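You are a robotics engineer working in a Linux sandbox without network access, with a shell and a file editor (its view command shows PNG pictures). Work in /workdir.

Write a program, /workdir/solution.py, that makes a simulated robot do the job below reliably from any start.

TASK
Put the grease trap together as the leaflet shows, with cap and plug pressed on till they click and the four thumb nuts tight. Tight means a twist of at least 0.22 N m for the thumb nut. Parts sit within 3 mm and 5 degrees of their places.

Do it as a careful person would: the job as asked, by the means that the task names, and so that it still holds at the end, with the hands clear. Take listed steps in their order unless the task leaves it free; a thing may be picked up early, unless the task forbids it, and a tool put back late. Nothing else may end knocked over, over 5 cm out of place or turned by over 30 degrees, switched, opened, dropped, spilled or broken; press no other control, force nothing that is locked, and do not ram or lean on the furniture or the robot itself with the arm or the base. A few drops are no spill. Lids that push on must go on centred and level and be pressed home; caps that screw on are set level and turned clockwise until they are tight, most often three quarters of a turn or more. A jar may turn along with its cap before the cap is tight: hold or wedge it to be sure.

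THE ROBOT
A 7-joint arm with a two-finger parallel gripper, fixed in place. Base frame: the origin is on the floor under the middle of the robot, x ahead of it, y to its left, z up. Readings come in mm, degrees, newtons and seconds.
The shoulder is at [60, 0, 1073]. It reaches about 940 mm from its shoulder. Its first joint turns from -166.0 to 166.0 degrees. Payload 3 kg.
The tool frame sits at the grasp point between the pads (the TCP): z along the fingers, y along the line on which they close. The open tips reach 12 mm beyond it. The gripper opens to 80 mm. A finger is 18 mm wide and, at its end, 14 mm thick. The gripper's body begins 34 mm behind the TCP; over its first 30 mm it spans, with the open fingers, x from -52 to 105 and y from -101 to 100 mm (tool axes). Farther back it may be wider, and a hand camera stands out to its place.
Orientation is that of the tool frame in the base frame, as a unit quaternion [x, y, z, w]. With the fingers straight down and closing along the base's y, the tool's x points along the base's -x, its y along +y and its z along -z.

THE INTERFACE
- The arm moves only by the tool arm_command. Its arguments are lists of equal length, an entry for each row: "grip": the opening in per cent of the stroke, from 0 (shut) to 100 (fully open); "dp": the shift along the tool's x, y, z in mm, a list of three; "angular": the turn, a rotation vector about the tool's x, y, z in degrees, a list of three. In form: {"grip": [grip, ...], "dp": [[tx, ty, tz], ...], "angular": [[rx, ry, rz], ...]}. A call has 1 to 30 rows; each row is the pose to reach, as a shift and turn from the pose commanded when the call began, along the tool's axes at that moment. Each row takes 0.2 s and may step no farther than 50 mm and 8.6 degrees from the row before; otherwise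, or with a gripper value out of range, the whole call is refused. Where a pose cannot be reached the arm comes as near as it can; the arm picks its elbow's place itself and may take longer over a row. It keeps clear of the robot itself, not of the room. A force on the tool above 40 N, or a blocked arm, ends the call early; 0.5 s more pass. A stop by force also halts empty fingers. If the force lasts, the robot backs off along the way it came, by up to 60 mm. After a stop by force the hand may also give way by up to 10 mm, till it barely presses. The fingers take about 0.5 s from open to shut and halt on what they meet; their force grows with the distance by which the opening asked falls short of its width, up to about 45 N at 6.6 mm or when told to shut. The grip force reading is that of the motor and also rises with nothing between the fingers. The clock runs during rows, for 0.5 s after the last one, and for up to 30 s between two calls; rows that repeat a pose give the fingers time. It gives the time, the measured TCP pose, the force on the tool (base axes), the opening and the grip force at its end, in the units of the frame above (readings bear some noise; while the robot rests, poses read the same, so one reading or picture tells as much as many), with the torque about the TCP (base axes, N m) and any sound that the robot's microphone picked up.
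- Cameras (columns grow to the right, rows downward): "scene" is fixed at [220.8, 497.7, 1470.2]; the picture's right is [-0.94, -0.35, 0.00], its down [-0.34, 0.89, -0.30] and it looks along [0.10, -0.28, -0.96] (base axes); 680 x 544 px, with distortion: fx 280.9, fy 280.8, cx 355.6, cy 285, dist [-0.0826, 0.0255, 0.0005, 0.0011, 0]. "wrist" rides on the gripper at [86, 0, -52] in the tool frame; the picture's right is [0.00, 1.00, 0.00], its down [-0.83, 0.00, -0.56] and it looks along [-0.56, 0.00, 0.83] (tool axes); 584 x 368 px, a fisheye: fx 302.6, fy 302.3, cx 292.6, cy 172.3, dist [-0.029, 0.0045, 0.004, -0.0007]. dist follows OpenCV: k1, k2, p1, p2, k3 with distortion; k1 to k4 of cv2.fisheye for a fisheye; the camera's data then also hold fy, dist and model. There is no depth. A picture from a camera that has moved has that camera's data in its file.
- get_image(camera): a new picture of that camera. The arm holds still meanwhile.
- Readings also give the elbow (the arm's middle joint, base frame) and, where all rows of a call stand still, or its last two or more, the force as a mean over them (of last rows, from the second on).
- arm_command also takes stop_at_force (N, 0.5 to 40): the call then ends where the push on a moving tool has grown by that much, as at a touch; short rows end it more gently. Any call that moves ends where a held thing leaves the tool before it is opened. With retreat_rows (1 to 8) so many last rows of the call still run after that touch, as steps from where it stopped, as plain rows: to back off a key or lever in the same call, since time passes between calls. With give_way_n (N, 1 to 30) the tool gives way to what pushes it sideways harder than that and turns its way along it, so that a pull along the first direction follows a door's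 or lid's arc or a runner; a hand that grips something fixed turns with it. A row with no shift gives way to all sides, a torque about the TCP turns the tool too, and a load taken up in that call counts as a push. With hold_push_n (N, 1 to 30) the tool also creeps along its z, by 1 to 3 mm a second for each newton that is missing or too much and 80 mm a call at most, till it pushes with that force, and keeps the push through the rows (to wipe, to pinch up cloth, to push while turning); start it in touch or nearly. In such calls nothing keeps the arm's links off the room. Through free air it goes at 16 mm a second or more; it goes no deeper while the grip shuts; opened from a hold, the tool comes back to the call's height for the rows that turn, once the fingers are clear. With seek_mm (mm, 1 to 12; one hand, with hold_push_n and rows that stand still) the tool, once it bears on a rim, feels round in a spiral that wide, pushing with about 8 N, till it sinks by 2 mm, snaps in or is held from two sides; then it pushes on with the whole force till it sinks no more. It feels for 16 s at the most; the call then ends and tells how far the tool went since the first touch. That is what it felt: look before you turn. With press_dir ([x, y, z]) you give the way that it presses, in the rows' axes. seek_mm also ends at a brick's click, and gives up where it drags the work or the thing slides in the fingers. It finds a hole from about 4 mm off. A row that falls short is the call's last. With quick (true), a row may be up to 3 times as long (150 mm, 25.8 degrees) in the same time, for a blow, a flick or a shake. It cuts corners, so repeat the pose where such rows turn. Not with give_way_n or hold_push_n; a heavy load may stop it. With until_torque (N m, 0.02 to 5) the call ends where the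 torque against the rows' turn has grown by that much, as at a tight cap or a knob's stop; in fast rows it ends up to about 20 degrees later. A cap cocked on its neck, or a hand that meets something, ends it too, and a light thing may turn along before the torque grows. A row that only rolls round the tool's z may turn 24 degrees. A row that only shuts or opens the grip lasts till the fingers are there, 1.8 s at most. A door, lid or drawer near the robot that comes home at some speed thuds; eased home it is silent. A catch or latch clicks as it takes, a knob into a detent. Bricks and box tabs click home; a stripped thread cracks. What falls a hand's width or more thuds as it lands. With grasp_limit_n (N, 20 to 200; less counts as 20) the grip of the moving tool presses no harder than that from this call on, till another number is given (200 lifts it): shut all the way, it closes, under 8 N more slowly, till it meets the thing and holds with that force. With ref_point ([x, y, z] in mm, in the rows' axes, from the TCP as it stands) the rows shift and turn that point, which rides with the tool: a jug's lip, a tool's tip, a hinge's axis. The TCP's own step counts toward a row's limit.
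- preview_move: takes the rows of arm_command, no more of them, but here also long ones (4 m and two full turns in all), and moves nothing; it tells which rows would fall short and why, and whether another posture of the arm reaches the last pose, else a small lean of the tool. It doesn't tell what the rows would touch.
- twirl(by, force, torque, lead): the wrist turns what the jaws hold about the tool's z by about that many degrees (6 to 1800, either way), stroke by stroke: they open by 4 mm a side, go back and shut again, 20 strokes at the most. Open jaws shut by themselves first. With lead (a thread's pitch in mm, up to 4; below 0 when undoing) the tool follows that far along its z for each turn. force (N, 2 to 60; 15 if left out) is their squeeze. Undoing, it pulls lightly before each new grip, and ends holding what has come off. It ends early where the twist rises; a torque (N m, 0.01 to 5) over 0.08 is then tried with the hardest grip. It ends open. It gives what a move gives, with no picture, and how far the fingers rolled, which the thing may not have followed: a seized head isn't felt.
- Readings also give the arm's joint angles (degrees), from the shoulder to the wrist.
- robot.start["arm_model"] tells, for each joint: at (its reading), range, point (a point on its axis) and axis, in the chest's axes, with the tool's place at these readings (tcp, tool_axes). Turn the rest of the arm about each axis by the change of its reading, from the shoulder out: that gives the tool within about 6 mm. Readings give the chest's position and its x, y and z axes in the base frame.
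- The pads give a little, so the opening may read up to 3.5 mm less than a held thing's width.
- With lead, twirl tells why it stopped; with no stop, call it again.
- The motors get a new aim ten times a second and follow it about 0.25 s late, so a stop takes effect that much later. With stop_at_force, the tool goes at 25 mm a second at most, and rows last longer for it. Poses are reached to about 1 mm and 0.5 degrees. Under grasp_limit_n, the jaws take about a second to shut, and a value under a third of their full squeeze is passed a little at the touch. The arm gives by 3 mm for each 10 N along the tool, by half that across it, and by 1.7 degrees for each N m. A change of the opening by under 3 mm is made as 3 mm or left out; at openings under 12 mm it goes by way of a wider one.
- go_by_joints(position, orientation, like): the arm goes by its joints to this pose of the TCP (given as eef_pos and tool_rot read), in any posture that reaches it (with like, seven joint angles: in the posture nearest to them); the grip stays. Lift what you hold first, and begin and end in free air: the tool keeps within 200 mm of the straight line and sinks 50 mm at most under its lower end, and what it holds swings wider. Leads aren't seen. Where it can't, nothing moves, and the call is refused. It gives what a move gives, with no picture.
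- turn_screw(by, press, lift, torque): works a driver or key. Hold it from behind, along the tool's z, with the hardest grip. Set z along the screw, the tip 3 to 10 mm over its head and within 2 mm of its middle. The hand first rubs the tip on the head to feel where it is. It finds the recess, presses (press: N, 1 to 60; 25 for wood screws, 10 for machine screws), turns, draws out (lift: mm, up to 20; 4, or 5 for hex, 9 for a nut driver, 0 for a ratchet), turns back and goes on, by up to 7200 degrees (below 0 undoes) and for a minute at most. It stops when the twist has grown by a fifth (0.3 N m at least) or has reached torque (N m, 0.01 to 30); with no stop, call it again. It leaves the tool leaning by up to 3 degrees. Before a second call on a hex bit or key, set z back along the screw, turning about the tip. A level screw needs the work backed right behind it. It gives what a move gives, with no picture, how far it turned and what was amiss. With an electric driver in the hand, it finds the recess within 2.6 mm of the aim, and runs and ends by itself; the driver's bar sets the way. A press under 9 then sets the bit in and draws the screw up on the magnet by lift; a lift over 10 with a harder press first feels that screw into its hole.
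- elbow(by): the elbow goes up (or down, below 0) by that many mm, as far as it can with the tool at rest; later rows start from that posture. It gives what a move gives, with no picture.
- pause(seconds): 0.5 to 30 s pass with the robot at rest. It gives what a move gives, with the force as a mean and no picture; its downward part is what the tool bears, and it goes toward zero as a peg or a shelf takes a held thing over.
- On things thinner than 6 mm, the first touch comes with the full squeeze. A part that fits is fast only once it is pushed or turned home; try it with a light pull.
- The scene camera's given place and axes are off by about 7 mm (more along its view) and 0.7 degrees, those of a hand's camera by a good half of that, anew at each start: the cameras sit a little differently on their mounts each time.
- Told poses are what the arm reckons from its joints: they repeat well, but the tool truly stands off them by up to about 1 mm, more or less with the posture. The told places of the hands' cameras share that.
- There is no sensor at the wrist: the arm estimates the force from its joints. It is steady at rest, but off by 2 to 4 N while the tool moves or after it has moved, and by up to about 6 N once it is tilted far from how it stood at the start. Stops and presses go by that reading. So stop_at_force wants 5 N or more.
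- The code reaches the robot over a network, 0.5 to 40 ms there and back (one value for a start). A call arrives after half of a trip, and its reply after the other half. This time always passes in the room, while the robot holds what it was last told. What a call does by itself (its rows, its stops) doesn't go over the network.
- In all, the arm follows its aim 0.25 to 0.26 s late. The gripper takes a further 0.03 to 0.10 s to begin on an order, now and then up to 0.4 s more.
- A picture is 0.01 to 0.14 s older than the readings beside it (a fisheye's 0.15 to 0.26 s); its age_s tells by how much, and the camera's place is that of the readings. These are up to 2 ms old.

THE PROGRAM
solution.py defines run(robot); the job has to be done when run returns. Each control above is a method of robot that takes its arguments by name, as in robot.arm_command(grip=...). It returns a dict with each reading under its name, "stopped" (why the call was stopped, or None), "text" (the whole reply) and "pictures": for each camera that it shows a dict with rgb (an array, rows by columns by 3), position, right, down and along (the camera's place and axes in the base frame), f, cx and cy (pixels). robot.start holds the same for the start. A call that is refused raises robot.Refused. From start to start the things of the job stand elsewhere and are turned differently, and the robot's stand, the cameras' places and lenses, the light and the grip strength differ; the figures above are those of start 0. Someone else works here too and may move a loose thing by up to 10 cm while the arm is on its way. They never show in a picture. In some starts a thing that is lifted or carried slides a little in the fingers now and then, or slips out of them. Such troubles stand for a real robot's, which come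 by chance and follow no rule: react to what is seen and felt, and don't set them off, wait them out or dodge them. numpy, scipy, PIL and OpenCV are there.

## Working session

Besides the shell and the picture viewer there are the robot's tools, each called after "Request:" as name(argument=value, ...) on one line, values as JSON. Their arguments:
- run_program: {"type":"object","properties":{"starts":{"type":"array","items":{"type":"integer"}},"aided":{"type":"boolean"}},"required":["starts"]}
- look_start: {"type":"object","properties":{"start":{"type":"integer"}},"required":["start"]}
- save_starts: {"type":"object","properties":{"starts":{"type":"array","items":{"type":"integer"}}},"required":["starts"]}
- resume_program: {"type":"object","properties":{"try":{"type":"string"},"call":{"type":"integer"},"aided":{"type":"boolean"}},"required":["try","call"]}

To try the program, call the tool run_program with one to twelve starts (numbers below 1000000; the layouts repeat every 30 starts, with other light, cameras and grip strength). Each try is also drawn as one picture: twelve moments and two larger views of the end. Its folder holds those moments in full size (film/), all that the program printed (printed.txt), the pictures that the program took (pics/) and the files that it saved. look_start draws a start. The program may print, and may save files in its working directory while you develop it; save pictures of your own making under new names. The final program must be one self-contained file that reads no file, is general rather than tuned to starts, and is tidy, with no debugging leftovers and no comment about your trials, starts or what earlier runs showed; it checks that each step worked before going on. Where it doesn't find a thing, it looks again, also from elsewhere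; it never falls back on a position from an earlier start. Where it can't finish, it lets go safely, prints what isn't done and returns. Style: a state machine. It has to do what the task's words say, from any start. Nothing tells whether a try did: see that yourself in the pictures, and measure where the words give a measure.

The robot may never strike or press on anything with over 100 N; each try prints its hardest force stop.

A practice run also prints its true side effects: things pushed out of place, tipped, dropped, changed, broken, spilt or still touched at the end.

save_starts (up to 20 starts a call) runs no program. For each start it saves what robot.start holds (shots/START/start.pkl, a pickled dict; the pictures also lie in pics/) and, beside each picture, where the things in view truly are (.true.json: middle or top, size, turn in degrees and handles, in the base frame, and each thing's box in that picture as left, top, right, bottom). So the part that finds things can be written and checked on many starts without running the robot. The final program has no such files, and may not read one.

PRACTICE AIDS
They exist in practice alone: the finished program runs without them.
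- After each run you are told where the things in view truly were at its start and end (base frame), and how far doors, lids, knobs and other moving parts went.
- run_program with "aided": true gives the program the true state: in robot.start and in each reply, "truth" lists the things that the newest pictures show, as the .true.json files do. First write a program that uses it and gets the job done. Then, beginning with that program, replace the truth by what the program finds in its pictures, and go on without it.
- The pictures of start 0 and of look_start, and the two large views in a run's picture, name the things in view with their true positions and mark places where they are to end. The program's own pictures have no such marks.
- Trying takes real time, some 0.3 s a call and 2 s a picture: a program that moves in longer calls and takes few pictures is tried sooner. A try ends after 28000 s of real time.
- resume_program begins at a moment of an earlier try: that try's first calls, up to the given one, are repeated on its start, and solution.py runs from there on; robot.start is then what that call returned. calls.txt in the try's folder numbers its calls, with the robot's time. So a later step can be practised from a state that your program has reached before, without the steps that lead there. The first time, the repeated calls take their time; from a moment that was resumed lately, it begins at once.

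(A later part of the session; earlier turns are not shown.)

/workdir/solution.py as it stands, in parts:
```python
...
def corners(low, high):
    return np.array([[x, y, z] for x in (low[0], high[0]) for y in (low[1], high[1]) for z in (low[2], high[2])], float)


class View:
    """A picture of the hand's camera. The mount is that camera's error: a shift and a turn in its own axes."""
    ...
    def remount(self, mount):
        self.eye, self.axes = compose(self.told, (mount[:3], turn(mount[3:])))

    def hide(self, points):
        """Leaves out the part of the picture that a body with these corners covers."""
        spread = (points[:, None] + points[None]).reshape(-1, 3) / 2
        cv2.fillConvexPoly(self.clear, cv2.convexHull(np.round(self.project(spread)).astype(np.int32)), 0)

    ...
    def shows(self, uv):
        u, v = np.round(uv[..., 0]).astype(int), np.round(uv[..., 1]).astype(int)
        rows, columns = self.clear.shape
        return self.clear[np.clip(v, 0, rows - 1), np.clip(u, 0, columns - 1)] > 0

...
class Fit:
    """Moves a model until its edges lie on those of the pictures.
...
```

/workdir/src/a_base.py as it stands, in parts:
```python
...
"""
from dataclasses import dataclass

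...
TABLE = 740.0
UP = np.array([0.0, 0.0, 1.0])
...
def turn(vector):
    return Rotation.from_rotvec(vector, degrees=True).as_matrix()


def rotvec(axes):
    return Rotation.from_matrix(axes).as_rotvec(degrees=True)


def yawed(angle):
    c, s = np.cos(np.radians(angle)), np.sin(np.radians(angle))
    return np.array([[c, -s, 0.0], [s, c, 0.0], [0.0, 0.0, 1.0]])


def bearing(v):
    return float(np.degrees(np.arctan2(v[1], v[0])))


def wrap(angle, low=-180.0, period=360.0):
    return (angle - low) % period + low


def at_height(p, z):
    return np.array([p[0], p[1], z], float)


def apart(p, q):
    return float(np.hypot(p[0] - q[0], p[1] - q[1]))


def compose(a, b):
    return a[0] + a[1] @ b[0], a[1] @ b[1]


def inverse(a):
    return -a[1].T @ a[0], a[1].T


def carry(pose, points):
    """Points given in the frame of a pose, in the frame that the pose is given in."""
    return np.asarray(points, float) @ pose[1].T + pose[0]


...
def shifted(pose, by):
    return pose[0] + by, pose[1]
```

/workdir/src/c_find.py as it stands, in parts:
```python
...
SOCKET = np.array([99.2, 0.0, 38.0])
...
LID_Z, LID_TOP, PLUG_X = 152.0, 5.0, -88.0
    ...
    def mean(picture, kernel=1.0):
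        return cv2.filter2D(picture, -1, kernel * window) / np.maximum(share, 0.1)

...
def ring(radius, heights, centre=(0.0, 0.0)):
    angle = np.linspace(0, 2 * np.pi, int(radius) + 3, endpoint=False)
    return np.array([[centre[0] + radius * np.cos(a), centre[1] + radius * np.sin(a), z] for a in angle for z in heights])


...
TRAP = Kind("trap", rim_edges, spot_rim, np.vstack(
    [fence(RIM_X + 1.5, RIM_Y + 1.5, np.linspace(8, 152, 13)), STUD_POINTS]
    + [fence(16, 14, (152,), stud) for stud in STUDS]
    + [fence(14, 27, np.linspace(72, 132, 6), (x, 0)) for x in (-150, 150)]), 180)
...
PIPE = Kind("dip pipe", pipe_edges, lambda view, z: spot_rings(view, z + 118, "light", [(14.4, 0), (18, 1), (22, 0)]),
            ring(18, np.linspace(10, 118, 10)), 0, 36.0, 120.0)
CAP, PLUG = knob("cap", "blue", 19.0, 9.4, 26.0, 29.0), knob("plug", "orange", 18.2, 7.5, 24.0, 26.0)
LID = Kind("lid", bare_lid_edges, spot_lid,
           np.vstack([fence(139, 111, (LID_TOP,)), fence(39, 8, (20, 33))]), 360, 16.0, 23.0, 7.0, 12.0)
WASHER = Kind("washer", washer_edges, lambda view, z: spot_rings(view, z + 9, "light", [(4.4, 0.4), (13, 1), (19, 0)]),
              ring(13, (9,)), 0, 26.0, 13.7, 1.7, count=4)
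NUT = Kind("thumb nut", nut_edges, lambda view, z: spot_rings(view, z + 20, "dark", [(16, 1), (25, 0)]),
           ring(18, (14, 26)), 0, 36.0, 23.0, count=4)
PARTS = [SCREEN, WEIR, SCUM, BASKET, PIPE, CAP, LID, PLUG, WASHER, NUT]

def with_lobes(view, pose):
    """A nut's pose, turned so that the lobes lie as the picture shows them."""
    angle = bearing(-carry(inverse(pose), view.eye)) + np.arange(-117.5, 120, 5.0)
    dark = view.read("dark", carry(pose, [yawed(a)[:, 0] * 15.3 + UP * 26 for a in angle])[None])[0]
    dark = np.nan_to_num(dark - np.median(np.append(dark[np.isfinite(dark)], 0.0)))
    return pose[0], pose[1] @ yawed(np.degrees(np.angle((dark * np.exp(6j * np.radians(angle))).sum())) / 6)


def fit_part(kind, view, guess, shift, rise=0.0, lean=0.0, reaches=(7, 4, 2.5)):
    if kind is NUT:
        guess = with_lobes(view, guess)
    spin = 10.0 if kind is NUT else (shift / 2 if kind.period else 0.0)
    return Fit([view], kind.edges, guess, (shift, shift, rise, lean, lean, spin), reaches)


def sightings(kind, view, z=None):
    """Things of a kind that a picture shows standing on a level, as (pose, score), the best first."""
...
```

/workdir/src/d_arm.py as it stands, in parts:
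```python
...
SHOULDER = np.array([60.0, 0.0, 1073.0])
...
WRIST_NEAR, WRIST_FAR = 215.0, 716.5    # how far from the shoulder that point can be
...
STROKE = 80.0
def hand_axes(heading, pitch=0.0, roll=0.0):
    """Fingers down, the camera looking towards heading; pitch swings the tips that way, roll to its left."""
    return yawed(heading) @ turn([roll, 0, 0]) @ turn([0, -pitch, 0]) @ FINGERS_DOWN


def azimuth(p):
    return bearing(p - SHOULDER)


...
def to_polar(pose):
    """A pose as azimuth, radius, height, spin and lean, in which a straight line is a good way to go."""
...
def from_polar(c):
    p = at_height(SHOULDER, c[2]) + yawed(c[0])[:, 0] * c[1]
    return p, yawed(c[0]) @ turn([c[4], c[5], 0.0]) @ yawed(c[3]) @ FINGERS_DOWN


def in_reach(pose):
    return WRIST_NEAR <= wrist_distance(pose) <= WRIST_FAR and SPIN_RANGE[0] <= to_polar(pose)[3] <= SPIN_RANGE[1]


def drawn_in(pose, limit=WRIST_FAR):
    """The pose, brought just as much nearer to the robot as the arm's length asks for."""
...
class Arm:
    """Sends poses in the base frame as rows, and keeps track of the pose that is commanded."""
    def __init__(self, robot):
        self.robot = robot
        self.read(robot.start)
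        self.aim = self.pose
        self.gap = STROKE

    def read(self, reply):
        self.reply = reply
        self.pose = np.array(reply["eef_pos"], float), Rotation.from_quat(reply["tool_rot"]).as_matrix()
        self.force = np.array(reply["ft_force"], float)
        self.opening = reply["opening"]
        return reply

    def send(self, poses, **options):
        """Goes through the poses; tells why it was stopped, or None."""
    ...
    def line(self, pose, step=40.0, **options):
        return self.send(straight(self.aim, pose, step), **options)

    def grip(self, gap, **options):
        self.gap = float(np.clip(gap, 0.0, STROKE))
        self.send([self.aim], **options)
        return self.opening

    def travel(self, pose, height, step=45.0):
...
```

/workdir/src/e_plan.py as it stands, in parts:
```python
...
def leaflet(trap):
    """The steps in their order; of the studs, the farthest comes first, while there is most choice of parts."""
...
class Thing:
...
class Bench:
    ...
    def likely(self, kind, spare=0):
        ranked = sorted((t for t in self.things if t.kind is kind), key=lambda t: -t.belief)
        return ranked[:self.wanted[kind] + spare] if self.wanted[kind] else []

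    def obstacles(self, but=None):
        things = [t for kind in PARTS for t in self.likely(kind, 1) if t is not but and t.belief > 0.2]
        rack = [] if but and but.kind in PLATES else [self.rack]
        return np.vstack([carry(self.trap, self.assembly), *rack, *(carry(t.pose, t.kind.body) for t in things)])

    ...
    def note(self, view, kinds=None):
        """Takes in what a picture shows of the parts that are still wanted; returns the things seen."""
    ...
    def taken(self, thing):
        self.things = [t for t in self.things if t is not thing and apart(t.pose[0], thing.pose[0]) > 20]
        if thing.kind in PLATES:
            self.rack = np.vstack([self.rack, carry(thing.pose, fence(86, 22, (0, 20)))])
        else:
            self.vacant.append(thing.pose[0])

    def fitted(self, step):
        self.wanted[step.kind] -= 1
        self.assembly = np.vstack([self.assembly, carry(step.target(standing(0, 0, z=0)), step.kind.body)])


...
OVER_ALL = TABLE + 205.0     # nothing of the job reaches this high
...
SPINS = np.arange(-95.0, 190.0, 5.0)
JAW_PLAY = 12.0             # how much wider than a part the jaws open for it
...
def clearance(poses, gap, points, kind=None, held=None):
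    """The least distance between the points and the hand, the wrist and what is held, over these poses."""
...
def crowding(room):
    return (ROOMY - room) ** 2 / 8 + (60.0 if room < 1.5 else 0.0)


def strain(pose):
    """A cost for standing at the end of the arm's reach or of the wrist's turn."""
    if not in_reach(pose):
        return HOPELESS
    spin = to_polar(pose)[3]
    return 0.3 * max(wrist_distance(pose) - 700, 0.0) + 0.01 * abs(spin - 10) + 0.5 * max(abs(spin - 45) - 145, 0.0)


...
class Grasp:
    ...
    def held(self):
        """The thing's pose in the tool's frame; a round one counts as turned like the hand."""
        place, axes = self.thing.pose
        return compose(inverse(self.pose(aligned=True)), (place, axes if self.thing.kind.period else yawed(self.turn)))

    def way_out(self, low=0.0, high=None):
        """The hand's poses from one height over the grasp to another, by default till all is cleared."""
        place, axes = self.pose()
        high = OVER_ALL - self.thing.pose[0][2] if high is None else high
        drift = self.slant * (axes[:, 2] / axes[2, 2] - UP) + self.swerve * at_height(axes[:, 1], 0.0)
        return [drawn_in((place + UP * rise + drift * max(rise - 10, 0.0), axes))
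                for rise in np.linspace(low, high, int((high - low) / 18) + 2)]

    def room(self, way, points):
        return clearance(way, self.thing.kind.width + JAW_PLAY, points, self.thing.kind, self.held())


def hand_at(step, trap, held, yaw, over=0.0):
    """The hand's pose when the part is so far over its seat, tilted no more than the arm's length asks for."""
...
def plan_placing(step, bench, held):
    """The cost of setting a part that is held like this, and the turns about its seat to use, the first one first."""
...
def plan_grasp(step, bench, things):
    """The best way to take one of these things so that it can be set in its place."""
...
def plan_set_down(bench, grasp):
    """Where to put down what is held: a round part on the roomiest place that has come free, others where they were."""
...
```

```bash
cd /workdir; python3 - <<'EOF'
s=open('src/d_arm.py').read()
s=s.replace('''        self.robot = robot
        self.read(robot.start)''','''        self.robot = robot
        self.sounds = []
        self.read(robot.start)''')
s=s.replace('''        self.force = np.array(reply["ft_force"], float)
        self.opening = reply["opening"]
''','''        self.twist = reply["wrist_torque"][2]
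        self.opening = reply["opening"]
        self.sounds += [str(reply["heard"])] if reply.get("heard") else []
''')
s=s.replace('''    def grip(self, gap, **options):
        self.gap = float(np.clip(gap, 0.0, STROKE))
        self.send([self.aim], **options)
        return self.opening
''','''    def along(self, poses, step, **options):
        """Goes through the poses in rows no longer than the step."""
        rows = []
        for a, b in zip([self.aim] + poses, poses):
            swing = rotvec(a[1].T @ b[1])
            count = int(max(np.linalg.norm(b[0] - a[0]) / step, np.linalg.norm(swing) / 8.0)) + 1
            rows += [(a[0] + (b[0] - a[0]) * k / count, a[1] @ turn(swing * k / count)) for k in range(1, count + 1)]
        return self.send(rows + rows[-1:], **options)

    def grip(self, gap):
        self.gap = gap
        self.send([self.aim])

    def raise_elbow(self):
        if abs(self.reply["joint angles"][2]) > 25:
            self.read(self.robot.elbow(by=150))
''')
open('src/d_arm.py','w').write(s)
EOF
cat > src/f_job.py <<'EOF'

# ---------------------------------------------------------------- the job

HOVER = 50.0                 # over a grasp, for the last look
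THREAD_PITCH = 1.25
SURE = 0.35                  # the belief in a thing at which the hand goes down to it


class Stuck(Exception):
    """The job can't be taken any further."""


def viewpoints(point, height, back=70.0):
    """Poses from which the hand's camera has a point in view, each from another side."""
    poses = []
    for spin in (0, 90, -90, 45, -45, 180, 135):
        ahead = yawed(azimuth(point) + spin)[:, 0]
        pose = drawn_in((at_height(point - back * ahead, height), hand_axes(bearing(ahead))), WRIST_FAR - 10)
        if in_reach(pose) and apart(pose[0], SHOULDER) > 280 and (point - pose[0]) @ ahead > back - 40:
            poses.append(pose)
    return poses or [from_polar([azimuth(point), 300, height, 180, 0, 0])]


class Job:
    """A state machine: each state is a method that does its share and returns the next state."""

    def __init__(self, robot):
        self.robot, self.arm, self.bench = robot, Arm(robot), Bench()
        self.mount = np.zeros(6)
        self.views = []              # pictures of the survey
        self.steps = []              # what is still to do
        self.tries = Counter()       # attempts within the present step
        self.grasp = None
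        self.held = None             # the part's pose in the tool's frame, while it is in the hand
        self.yaws = None
        self.halt = None             # where the last move was cut short

    def run(self):
        state = self.survey
        try:
            while state:
                state = state()
        except (Stuck, self.robot.Refused) as trouble:
            self.give_up(trouble)

    @property
    def step(self):
        return self.steps[0]

    @property
    def kind(self):
        return self.steps[0].kind

    def attempt(self, what, limit):
        self.tries[what] += 1
        if self.tries[what] > limit:
            raise Stuck(f"{limit} attempts to {what} have failed")

    # ---- moving and looking

    def safe_height(self):
        return OVER_ALL + max(15.0, np.linalg.norm(self.held[0]) if self.held else 0.0)

    def travel(self, pose):
        for extra in (0, 0, 50):
            if not self.arm.travel(pose, self.safe_height() + extra):
                return
            self.halt = self.arm.pose[0]
        raise Stuck("the arm's way is blocked")

    def look(self):
        picture = self.robot.get_image(camera="wrist")["pictures"]["wrist"]
        return View(picture, self.arm.pose[0], self.arm.opening, self.mount)

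    def look_at(self, point, variant=0, height=1040.0, back=70.0):
        poses = viewpoints(point, max(height, self.safe_height()), back)
        self.travel(poses[variant % len(poses)])
        self.arm.raise_elbow()
        return self.hide_held(self.look())

    def hide_held(self, view):
        if self.held:
            view.hide(carry(compose(view.tool, self.held), corners(*self.kind.extent + [[-3], [3]])))
        return view

    def holding(self):
        return max(self.kind.width - 5, 0.5 * self.kind.width) < self.arm.opening < self.kind.width + 2.5

    def track_trap(self, view):
        """Corrects the trap's pose from a picture; False if that doesn't show it where it was."""
        edges, rise = (rim_edges, 0.0) if self.bench.wanted[LID] else (lid_edges, LID_Z)
        fit = Fit([view], edges, shifted(self.bench.trap, UP * rise), (2, 2, 0, 0, 0, 0.7), (5, 3, 2))
        if fit.support > 0.6 and fit.shown > 0.12:
            self.bench.trap = shifted(fit.pose, -UP * rise)
            return True
        return False

    def locate_trap(self):
        """Looks at the trap from above, and follows it if it has been moved."""
        for variant in range(6):
            old = self.bench.trap
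            view = self.look_at(old[0], variant, 1060.0 + 40 * (variant > 0))
            seen = sightings(TRAP, view) if self.bench.wanted[LID] else sightings(LID, view, TABLE + LID_Z)
            for (place, axes), score in seen:
                if score > 0.6 and apart(place, old[0]) < 170:
                    self.bench.trap = at_height(place, TABLE), axes if axes[:, 0] @ old[1][:, 0] > 0 else axes @ yawed(180)
                    break
            if self.track_trap(view) and apart(self.bench.trap[0], old[0]) < 5:
                return
        raise Stuck("the trap isn't to be seen")

    def measure_held(self, view):
        """Corrects the part's pose in the hand from a picture; False if it has slid too far to tell."""
        expected = compose(view.tool, self.held)
        if self.kind in (CAP, PLUG, WASHER, NUT):
            guess = with_lobes(view, expected) if self.kind is NUT else expected
            fit = Fit([view], self.kind.edges, guess, (3, 1, 0, 0, 0, 10 * (self.kind is NUT)), (6, 4, 2.5))
            return fit.support > 0.4 and apart(fit.pose[0], expected[0]) < 1.8
        freedom = (4, 4, 4, 3, 3, 3) if self.kind is LID or self.grasp.roll else (4, 1, 4, 1, 4, 1)
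        for tip, sag in [(t, s) for s in (0, 6) for t in (0, 4, -4, 9, -9)]:
            guess = compose(view.tool, compose((np.array([0.0, 0.0, sag]), turn([0, tip, 0])), self.held))
            fit = Fit([view], self.kind.edges, guess, freedom, (10, 6, 4, 2.5))
            if fit.support > 0.68:
                self.held = compose(inverse(view.tool), fit.pose)
                return True
        return False

    def over_seat(self):
        return compose(self.arm.pose, self.held)[0][2] - TABLE - self.step.seat[2]

    def let_go(self):
        self.arm.send([self.arm.pose])
        self.arm.grip(self.kind.width + JAW_PLAY)
        self.held = None

    # ---- states: getting to know the bench

    def survey(self):
        stations = [(a, 370) for a in (100, 70, 40, 10, -20)] + [(a, 600) for a in (-10, 20, 50, 80)]
        while len(self.views) < 2 * len(stations):
            angle, radius = stations[len(self.views) % len(stations)]
            self.travel(from_polar([angle, radius, 1080, 0, 0, 0]))
            self.views.append(self.look())
            if len(self.views) >= 5:
                seen = [sighting for view in self.views[-5:] for sighting in sightings(TRAP, view)]
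                pose, score = max(seen, key=lambda sighting: sighting[1], default=(None, 0.0))
                if score > 0.65:
                    self.bench.trap = pose
                    return self.calibrate
        raise Stuck("the trap wasn't found")

    def calibrate(self):
        """Finds the camera's error and the trap's pose together, from views all round the empty trap."""
        centre, views = self.bench.trap[0], []
        for spin, back, height in ((90, 60, 1060), (-90, 60, 1060), (0, 60, 1060), (0, 0, 965)):
            ahead = yawed(azimuth(centre) + spin)[:, 0]
            self.travel(drawn_in((at_height(centre - back * ahead, height), hand_axes(bearing(ahead))), WRIST_FAR - 4))
            views.append(self.look())
        rough = Fit(views, rim_edges, self.bench.trap, (9, 9, 0, 0, 0, 3), (14, 9, 6, 4, 3), np.zeros(6))
        ends = [compose(rough.pose, (np.zeros(3), yawed(yaw))) for yaw in (0, 180)]
        socket = ring(20.7, [SOCKET[2]], SOCKET)
        blue = [np.mean([np.nan_to_num(view.read("is blue", carry(end, socket)[None])) for view in views]) for end in ends]
        fit = Fit(views, empty_trap_edges, ends[np.argmax(blue)], (9, 9, 0, 0, 0, 3), (10, 6, 4, 3, 2), np.zeros(6))
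        if np.ptp(blue) < 0.15 or min(Fit([view], rim_edges, fit.pose, [0.01] * 6, ()).support for view in views) < 0.55:
            self.attempt("measure the trap", 3)
            self.locate_trap()
            return self.calibrate
        self.mount, self.bench.trap = fit.change[6:], fit.pose
        for view in self.views + views[:3]:
            view.remount(self.mount)
            self.bench.note(view)
        self.steps = leaflet(self.bench.trap)
        return self.find

    def search(self):
        """Looks over the bench, place by place, till a part of the wanted kind shows."""
        self.attempt(f"search for the {self.kind.name}", 3)
        middle = azimuth(self.bench.trap[0])
        places = [from_polar([middle + a, r, TABLE, 0, 0, 0])[0] for r in (400, 620, 800) for a in (-50, -25, 0, 22, 44)]
        while places and not any(thing.belief > SURE and not thing.visits for thing in self.bench.likely(self.kind)):
            places.sort(key=lambda place: apart(place, self.arm.pose[0]))
            self.bench.note(self.look_at(places.pop(0), self.tries[f"search for the {self.kind.name}"] - 1))
        return self.find

    # ---- states: fetching a part

    def find(self):
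        things = [thing for thing in self.bench.likely(self.kind) if thing.visits < 4]
        if not things:
            return self.search
        self.attempt(f"find the {self.kind.name}", 16)
        choice = plan_grasp(self.step, self.bench, things) if len(things) > 1 else None
        thing = choice.thing if choice else things[0]
        seen = self.bench.note(self.look_at(thing.pose[0], thing.visits))
        thing.visits += 1
        sure = [thing for thing in self.bench.likely(self.kind) if thing in seen and thing.belief > SURE]
        self.grasp = plan_grasp(self.step, self.bench, sure) if sure else None
        return self.approach if self.grasp else self.find

    def approach(self):
        thing, way = self.grasp.thing, self.grasp.way_out(HOVER)
        self.arm.gap = self.kind.width + JAW_PLAY
        self.travel(way[-1])
        if not self.arm.along(way[::-1], 12, stop_at_force=12):
            view = self.look()
            fit = fit_part(self.kind, view, thing.pose, 5.0)
            if fit.support > (0.35 if self.kind is NUT else 0.55) and apart(fit.pose[0], thing.pose[0]) < 7:
                thing.pose = fit.pose
                return self.take
            self.bench.note(view)
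        return self.back_off

    def take(self):
        way = self.grasp.way_out(0.0, HOVER)
        if self.arm.along(way[::-1], 4, stop_at_force=10):
            return self.back_off
        self.arm.grip(0.0)
        if not self.holding():
            self.let_go()
            return self.back_off
        place, axes = self.grasp.held()
        self.held = place - (self.arm.pose[0] - way[0][0]) @ way[0][1] * [1, 0, 1], axes
        self.bench.taken(self.grasp.thing)
        if self.arm.along(way, 8) or self.arm.along(self.grasp.way_out(HOVER), 25):
            self.halt = self.arm.pose[0]
            return self.set_down if self.holding() else self.lost
        return self.set_down if self.grasp.askew else self.bring

    def back_off(self):
        self.grasp.thing.belief *= 0.4
        self.withdraw(self.grasp)
        return self.find

    def withdraw(self, grasp):
        self.arm.along([pose for pose in grasp.way_out() if pose[0][2] > self.arm.aim[0][2]] or [self.arm.aim], 20)

    def set_down(self):
        """Stands the part on the bench, to take it afresh."""
        self.stand_on_bench()
        self.attempt(f"get a good hold of the {self.kind.name}", 5)
        self.locate_trap()
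        return self.find

    def stand_on_bench(self):
        plan = plan_set_down(self.bench, self.grasp)
        correction = compose(plan.held(), inverse(self.held)) if self.kind.period else (np.zeros(3), np.eye(3))
        way = [drawn_in(compose(pose, correction)) for pose in plan.way_out()]
        if self.arm.aim[0][2] > way[-1][0][2] - 5 or apart(self.arm.aim[0], way[0][0]) > 100:
            self.travel(way[-1])
        way = [pose for pose in way[::-1] if pose[0][2] <= self.arm.aim[0][2] + 1]
        self.arm.along(way[:-2] or [self.arm.aim], 12, stop_at_force=10) or self.arm.along(
            way[-2:] + [shifted(way[-1], -UP * 4)], 3, stop_at_force=7)
        self.let_go()
        self.bench.things.append(Thing(self.kind, plan.thing.pose, 1.0))
        self.withdraw(plan)

    def lost(self):
        """The part has slipped out of the fingers: it may have fallen into its place, or onto the bench."""
        self.let_go()
        self.attempt(f"keep hold of the {self.kind.name}", 5)
        where = self.arm.pose[0] if self.halt is None else self.halt
        if apart(where, self.grasp.thing.pose[0]) < 90:
            self.withdraw(self.grasp)
        if apart(where, self.step.target(self.bench.trap)[0]) < 60 and self.in_place(self.step.early):
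            return self.press if self.kind in PRESSED else self.check
        self.bench.note(self.look_at(where))
        return self.find

    # ---- states: fitting a part

    def hand(self, over):
        return hand_at(self.step, self.bench.trap, self.held, self.yaws[0], over)

    def can_place(self):
        cost, self.yaws = plan_placing(self.step, self.bench, self.held)
        return cost < 100

    def bring(self):
        self.halt = None
        if not self.can_place():
            return self.set_down
        self.travel(drawn_in(self.hand(self.step.hover)))
        if not self.holding():
            return self.lost
        view = self.look()
        if not self.measure_held(view) and self.tries[f"get a good hold of the {self.kind.name}"] < 3:
            return self.set_down
        if self.kind is not LID and not self.track_trap(self.hide_held(view)):
            self.locate_trap()
        return self.insert if self.can_place() else self.set_down

    def seated(self):
        return self.over_seat() < self.step.early + {NUT: 1.6, CAP: 3.0, PLUG: 3.0}.get(self.kind, 5.0)

    def insert(self):
        step, arm = self.step, self.arm
        hover = drawn_in(self.hand(step.hover))
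        if apart(hover[0], arm.aim[0]) > 12 or np.linalg.norm(rotvec(hover[1].T @ arm.aim[1])) > 8:
            self.travel(hover)
        arm.along([hover, self.hand(step.hover - 10), self.hand(step.early - 4)], 3, stop_at_force=8)
        if self.holding() and not self.seated():
            arm.line(shifted(arm.aim, UP * (step.early - 4 - self.over_seat())), 3, stop_at_force=8)
        if self.holding() and not self.seated():
            arm.send([arm.aim] * 5, hold_push_n=8, seek_mm=4, press_dir=(-UP @ arm.aim[1]).tolist())
            if not self.seated():
                arm.line(shifted(arm.aim, UP * (step.early - 4 - self.over_seat())), 3, stop_at_force=6)
        if not self.holding():
            return self.lost
        if self.seated():
            return self.screw if self.kind is NUT else self.release
        return self.draw_out

    def draw_out(self):
        self.arm.line(drawn_in(shifted(self.arm.aim, UP * (self.step.hover - self.over_seat()))), 8)
        if not self.holding():
            return self.lost
        self.attempt(f"seat the {self.kind.name}", 6)
        if self.tries[f"seat the {self.kind.name}"] % 2 == 0 or self.kind is LID:
            return self.set_down
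        self.locate_trap()
        return self.bring

    def release(self):
        self.let_go()
        self.arm.line(drawn_in(shifted(self.arm.aim, UP * 30)), 10)
        return self.press if self.kind in PRESSED else self.check

    def press(self):
        """Pushes the part home with the finger tips."""
        arm, gap = self.arm, 14.0 if self.kind is PIPE else 0.0
        pose = plan_press(self.step, self.bench, gap)
        arm.gap = gap
        self.travel(drawn_in(shifted(pose, UP * (self.step.early + 15))))
        for force in (30, 35, 35):
            arm.along([shifted(pose, UP * (self.step.early + 4))], 4, stop_at_force=10)
            arm.along([shifted(pose, -UP * 14)], 1.2, stop_at_force=force)
            over = arm.pose[0][2] - pose[0][2]
            arm.line(drawn_in(shifted(pose, UP * (self.step.early + 10))), 8)
            if over < 2.5 and (self.kind is PIPE or arm.sounds):
                break
        if over > 2.5:
            raise Stuck(f"the {self.kind.name} won't go home")
        return self.check

    def screw(self):
        nut = Thread(self.arm, self.held, bearing(self.step.target(self.bench.trap)[1][:, 0]) + self.yaws)
        while nut.turned < 3300:
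            felt = nut.stroke()
            if not self.holding():
                return self.lost
            if felt and nut.proves_tight():
                return self.release
        return self.draw_out

    def in_place(self, over=0.0):
        """Whether a picture shows the part on its seat, or up to so far over it."""
        for variant in range(3):
            view = self.look_at(self.step.target(self.bench.trap)[0], variant, 1010.0, 30.0)
            if self.kind is not LID and not self.track_trap(view):
                self.locate_trap()
                continue
            target = shifted(self.step.target(self.bench.trap), UP * over / 2)
            fit = fit_part(self.kind, view, target, 1.0, 3.0 + over / 2)
            if fit.support > 0.35 and np.linalg.norm(fit.pose[0] - target[0]) < 3.5 + over / 2:
                return True
        return False

    def check(self):
        if not self.in_place():
            self.attempt(f"fit the {self.kind.name}", 2)
            return self.find
        self.bench.fitted(self.steps.pop(0))
        self.tries.clear()
        self.arm.sounds.clear()
        for thing in self.bench.things:
            thing.visits = 0
        return self.find if self.steps else self.finish

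    def finish(self):
        self.clear_hand()
        print("The grease trap is together.")

    def clear_hand(self):
        self.arm.line(drawn_in(shifted(self.arm.aim, UP * max(1080 - self.arm.aim[0][2], 0.0))), 30)

    def give_up(self, trouble):
        try:
            if self.held:
                self.stand_on_bench()
            self.clear_hand()
        except (Stuck, self.robot.Refused):
            self.arm.grip(STROKE)
        left = ", ".join(step.kind.name for step in self.steps) or "all parts"
        print(f"Not finished: {trouble}. Not fitted: {left}.")


def run(robot):
    Job(robot).run()
EOF
cat >> src/e_plan.py <<'EOF'


def plan_press(step, bench, gap):
    """The hand's pose when its finger tips rest on the part and that is home."""
    top = step.target(bench.trap)[0] + UP * step.kind.height
    points = carry(bench.trap, bench.assembly)
    options = []
    for pitch in (0.0, 4.0, 8.0, 12.0):
        for spin in SPINS[::2]:
            axes = hand_axes(azimuth(top) + spin, pitch)
            pose = top - 12 * axes[:, 2] + UP * 9 * np.sin(np.radians(pitch)), axes
            options.append((pitch + strain(pose) + crowding(clearance([pose], gap, points)), pose))
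    return min(options, key=lambda option: option[0])[1]


# ---------------------------------------------------------------- screwing a nut down

THREAD_PITCH = 1.25
TIGHT = 0.42                 # N m; well over the 0.22 asked for, as the torque is only estimated


class Thread:
    """Turns a held nut down its stud in strokes, between the first and the last of the given angles."""

    def __init__(self, arm, held, angles):
        self.arm, self.held = arm, held
        self.first, self.last = angles[0], angles[-1]
        self.foot, self.angle = compose(arm.pose, held)[0], self.first
        self.lowest = self.foot[2] - 7.5
        self.turned = 0.0
        self.idle = [arm.twist]      # torque readings with no load

    def swing(self, angle, step, **options):
        """Turns the hand about the stud; with the jaws shut it follows the thread."""
        lead = 0.0 if self.arm.gap else THREAD_PITCH / 360

        def foot(a):
            return at_height(self.foot, max(self.foot[2] + lead * (a - self.angle), self.lowest))

        angles = np.linspace(self.angle, angle, int(np.ceil(abs(angle - self.angle) / step)) + 1)[1:]
        stopped = self.arm.send([compose((foot(a), yawed(a)), inverse(self.held)) for a in (*angles, angle)], **options)
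        if stopped:
            angle += wrap(bearing(compose(self.arm.pose, self.held)[1][:, 0]) - angle)
        self.turned += (self.angle - angle) * (lead > 0)
        self.foot, self.angle = foot(angle), angle
        return stopped

    def regrip(self):
        self.arm.grip(NUT.width + JAW_PLAY)
        self.idle.append(self.arm.twist)
        self.swing(self.first, 8.0)
        self.idle.append(self.arm.twist)
        self.arm.grip(0.0)

    def load(self):
        return self.arm.twist - np.mean(self.idle)

    def stroke(self):
        """Turns on; tells whether the nut seems to have come down."""
        if self.angle - self.last < 10:
            self.regrip()
        step = 8.0 if self.turned < 1600 else 5.0
        return bool(self.swing(max(self.angle - 20 * step, self.last), step, until_torque=0.5)) or self.load() > 0.2

    def proves_tight(self):
        """Turns on in small steps till the torque is surely high enough, or the pads slip on a tight nut."""
        if self.angle - self.last < 40:
            self.regrip()
        loads = []
        while len(loads) < 13:
            self.swing(self.angle - 3, 3.0)
            loads.append(self.load())
            if len(loads) >= 3 and np.mean(loads[-3:]) > TIGHT:
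                return True
            if len(loads) >= 5 and np.mean(loads[-3:]) < 0.1:
                return False
        return np.mean(loads[-8:]) > 0.27
EOF
sed -i '/^THREAD_PITCH/d' src/f_job.py
sed -i 's/^from dataclasses import dataclass/from collections import Counter\nfrom dataclasses import dataclass/' src/a_base.py
sed -i 's/^PARTS = \[/PRESSED = PIPE, CAP, PLUG\nPARTS = [/' src/c_find.py
cat > dev/dlog.py <<'EOF'

# ---- development logging
import pickle,time
np.set_printoptions(precision=1,suppress=True,linewidth=200)
_KN=('time_s','eef_pos','tool_rot','ft_force','wrist_torque','opening','grasp_force','joint angles','elbow','chest position','chest axes','mean force','stops so far',"joints allow a turn about the tool's z of")
_G=dict(n=0,calls=0,state='',job=None)
_read=Arm.read
def _read2(self,o):
    r=_read(self,o); _G['calls']+=1
    ex=[l[:150] for l in o['text'].split('\n') if l.split(':')[0] not in _KN and 'as much as was asked' not in l and not l.startswith('truth')]
    if ex: print('      >>',o['time_s'],self.pose[0],np.array(o['ft_force']),'open',o['opening'],ex)
    return r
Arm.read=_read2
def _look(self):
    o=self.robot.get_image(camera='wrist'); pic=o['pictures']['wrist']; a=self.arm; _G['n']+=1; _G['calls']+=1
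    name=f"v{_G['n']:03d}_{_G['state']}"; P=dict(pic); P['rgb']=cv2.imencode('.png',pic['rgb'])[1]
    pickle.dump(dict(pic=P,p=a.pose[0],quat=a.reply['tool_rot'],opening=a.opening,truth=o.get('truth'),mount=self.mount,trap=self.bench.trap,held=self.held,kind=self.kind.name if self.steps else None,seat=self.step.seat if self.steps else None),open(name+'.pkl','wb'))
    print('    look',name,a.pose[0],'spin %.0f'%to_polar(a.pose)[3],'err',a.pose[0]-a.aim[0],'q3',a.reply['joint angles'][2])
    if o.get('truth') and self.held:
        T=[t for t in o['truth'] if self.kind.name.split()[-1] in t['name'] and np.linalg.norm(np.array(t['centre'])-a.pose[0])<100]
        for t in T: print('      truth held',carry(inverse(compose(a.pose,self.held)),t['centre']),t['tilt'],t['name'])
    return View(pic,a.pose[0],a.opening,self.mount)
Job.look=_look
import sys as _sys
_fit=Fit.__init__
def _fit2(self,*a,**k):
    _fit(self,*a,**k); f=_sys._getframe(1); who=f.f_code.co_name
    if who=='fit_part': who=f.f_back.f_code.co_name
    if who not in ('sightings','<genexpr>'): print('      fit',who,self.change[:6],'sup %.2f shown %.2f'%(self.support,self.shown),*([self.change[6:].round(2).tolist()] if self.mount is not None else []))
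    elif who=='<genexpr>': print('      view sup %.2f'%self.support)
Fit.__init__=_fit2
_note=Bench.note
def _note2(self,view,kinds=None):
    s=_note(self,view,kinds); print('      seen',*[f'{t.kind.name.split()[0][:4]}({t.pose[0][0]:.0f},{t.pose[0][1]:.0f}){t.belief:.2f}' for t in s if t.belief>.15]); return s
Bench.note=_note2
_load=Thread.load
def _load2(self):
    r=_load(self); print(f'      load {r:.2f} turned {self.turned:.0f} F',np.array(self.arm.reply['ft_force']),'open',self.arm.opening,'dz %.1f'%(compose(self.arm.pose,self.held)[0][2]-self.foot[2])); return r
Thread.load=_load2
_SUM=[]
def _run(self):
    state=self.survey; t0=time.time()
    try:
        while state:
            _G['state']=state.__name__; a=self.arm
            extra=''
            if state.__name__=='approach': g=self.grasp; extra=f"at {g.thing.pose[0]} pitch {g.pitch} roll {g.roll} off {g.offset:.0f} slant {g.slant} swerve {g.swerve} spin {to_polar(g.pose())[3]:.0f} room {g.room(g.way_out(),self.bench.obstacles(g.thing)):.0f}"
            if state.__name__ in ('bring','set_down'): extra=f"held {self.held[0]} open {a.opening} F {np.array(a.reply['ft_force'])}"
            if state.__name__ in ('release','screw','draw_out'): extra=f"over {self.over_seat():.1f} F {np.array(a.reply['ft_force'])} xy {carry(inverse(self.step.target(self.bench.trap)),compose(a.pose,self.held)[0])[:2]}"
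            if state.__name__=='check': extra=f'sounds {a.sounds}'
            if state.__name__ in ('set_down','lost','draw_out','back_off','search'): _SUM.append(state.__name__+':'+self.kind.name)
            print(f"[{a.reply['time_s']:.0f}s c{_G['calls']} {time.time()-t0:.0f}r] {state.__name__} {self.kind.name if self.steps else ''} {extra}")
            state=state()
    except (Stuck,self.robot.Refused) as trouble:
        self.give_up(trouble)
    print('\n'*30+'SUMMARY',_SUM,'left',len(self.steps))
Job.run=_run
EOF
cat > dev/mk.sh <<'EOF'
cd /workdir; cat src/[a-f]*.py > final.py; cat final.py dev/dlog.py > solution.py; python3 -c "import ast;ast.parse(open('solution.py').read())"; python3 -m pyflakes final.py 2>/dev/null
EOF
sh dev/mk.sh; wc -l final.py
```

```text
1497 final.py
```

Request:
run_program(starts=[66], aided=true)

```text
start 66: the program ran to its end; ended at 1704 s after 651 calls; force stops 1, the hardest at 40 N; side effects: none; picture: runs/017_start66/film.png
truly, at the start (base frame, mm): grease trap middle [460.0, 460.0, 828.0], turned -45.0 degrees; screen plate middle [776.0, 273.0, 817.0], turned -49.0 degrees; weir plate middle [718.0, 223.0, 817.0], turned -49.0 degrees; scum plate middle [747.0, 248.0, 817.0], turned -49.0 degrees; strainer basket middle [593.0, 203.0, 779.0], turned 41.0 degrees; dip pipe middle [560.0, 98.0, 799.0], turned -68.0 degrees; trap lid middle [150.0, 703.0, 756.0], turned -116.0 degrees; nylon washer middle [280.0, 320.0, 744.0], turned 134.0 degrees; nylon washer middle [298.0, 365.0, 744.0], turned 28.0 degrees; nylon washer middle [386.0, 330.0, 744.0], turned 153.0 degrees; nylon washer middle [697.0, 407.0, 744.0], turned 38.0 degrees; pipe cap middle [650.0, 60.0, 753.0], turned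 -43.0 degrees; sampling plug middle [399.0, 170.0, 752.0], turned -50.0 degrees; thumb nut middle [276.0, 417.0, 753.0], turned 124.0 degrees; thumb nut middle [317.0, 280.0, 753.0], turned 23.0 degrees; thumb nut middle [451.0, 248.0, 753.0], turned 142.0 degrees
truly, at the end (base frame, mm): grease trap middle [458.0, 459.0, 828.0], turned -44.0 degrees; trap lid middle [458.0, 459.0, 908.0], turned -44.0 degrees; nylon washer middle [468.0, 585.0, 901.0], turned 103.0 degrees; nylon washer middle [584.0, 474.0, 901.0], turned 18.0 degrees; nylon washer middle [448.0, 333.0, 901.0], turned 151.0 degrees; nylon washer middle [332.0, 444.0, 901.0], turned -28.0 degrees; sampling plug middle [394.0, 520.0, 903.0], turned -3.0 degrees; thumb nut middle [447.0, 332.0, 919.0], turned -82.0 degrees; thumb nut middle [469.0, 585.0, 919.0], turned -170.0 degrees; thumb nut middle [332.0, 444.0, 919.0], turned 167.0 degrees; thumb nut middle [584.0, 473.0, 919.0], turned -143.0 degrees
[1533s c589 2165r] screw thumb nut over 8.3 F [2.6 2.8 0.2] xy [0.2 0.2]
      load -0.03 turned 160 F [ 0.8  2.8 -0.6] open 34.0 dz 0.1
      load -0.11 turned 280 F [2.1 1.1 1.4] open 34.0 dz -0.0
      load -0.01 turned 440 F [-1.4  0.9  1.6] open 34.8 dz -0.2
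      load -0.09 turned 560 F [-1.8  1.3  1.3] open 34.8 dz -0.4
      load -0.01 turned 720 F [-1.3 -1.3  1.9] open 34.8 dz -0.5
      load 0.04 turned 840 F [-4.5  2.7  1.4] open 34.8 dz -0.5
      load 0.02 turned 1000 F [-1.7 -1.4  1.4] open 34.0 dz -0.4
      load 0.10 turned 1120 F [-2.2  3.3 -0.2] open 34.0 dz -0.2
      load -0.06 turned 1280 F [-0.7 -0.1  2.1] open 34.8 dz -0.5
      load 0.05 turned 1400 F [-2.9  1.8 -0.5] open 34.8 dz -0.3
      load -0.00 turned 1560 F [-1.5  1.2  1.1] open 34.8 dz -0.2
      load 0.05 turned 1680 F [-0.2  1.2  1.1] open 34.8 dz -0.3
      load -0.02 turned 1780 F [ 0.1  1.3 -0.5] open 34.0 dz -0.1
      load -0.02 turned 1880 F [-1.9  2.2  1.1] open 34.0 dz -0.4
      load -0.12 turned 1960 F [0.3 0.9 0.9] open 34.0 dz -0.4
      load -0.11 turned 2060 F [ 0.7  0.2 -1. ] open 34.8 dz -0.6
      load 0.23 turned 2160 F [0.7 2.8 0.5] open 34.8 dz -0.4
      load 0.37 turned 2163 F [1.1 2.7 0. ] open 34.8 dz -0.4
      load 0.05 turned 2166 F [2.3 0.5 1.4] open 34.8 dz -0.4
      load 0.24 turned 2169 F [ 2.3 -1.2  1.1] open 34.8 dz -0.3
      load 0.21 turned 2172 F [ 1.9 -0.4  0.5] open 34.4 dz -0.3
      load 0.13 turned 2175 F [ 1.2  0.7 -1.1] open 34.4 dz -0.2
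      load 0.31 turned 2178 F [ 2.3  0.8 -0.1] open 34.4 dz -0.4
      load 0.30 turned 2181 F [ 3.3 -1.9  1.5] open 34.0 dz -0.4
      load 0.42 turned 2184 F [ 2.4 -0.3  1.2] open 34.0 dz -0.4
      load 0.16 turned 2187 F [ 1.2 -1.6  2.2] open 34.0 dz -0.4
      load 0.45 turned 2190 F [ 1.6 -1.3  1.9] open 34.0 dz -0.4
      load 0.25 turned 2193 F [ 0.1 -1.   4.3] open 34.4 dz -0.4
      load 0.62 turned 2196 F [-1.5 -3.1  3. ] open 34.4 dz -0.4
[1696s c646 2574r] release thumb nut over 0.4 F [-1.5 -3.1  3. ] xy [1.3 0.4]
[1700s c649 2583r] check thumb nut sounds []
    look v088_check [ 425.9  313.4 1009.7] spin 0 err [ 1.1 -0.1 -0.3] q3 15.0
      fit track_trap [0.6 0.8 0.  0.  0.  0.1] sup 0.85 shown 0.91
      fit in_place [-0.2 -0.5 -0.3  0.   0.  -2.6] sup 0.66 shown 1.00
[1703s c651 2586r] finish  
The grease trap is together.






























SUMMARY ['set_down:thumb nut', 'draw_out:thumb nut', 'set_down:thumb nut', 'draw_out:thumb nut', 'set_down:thumb nut'] left 0
```

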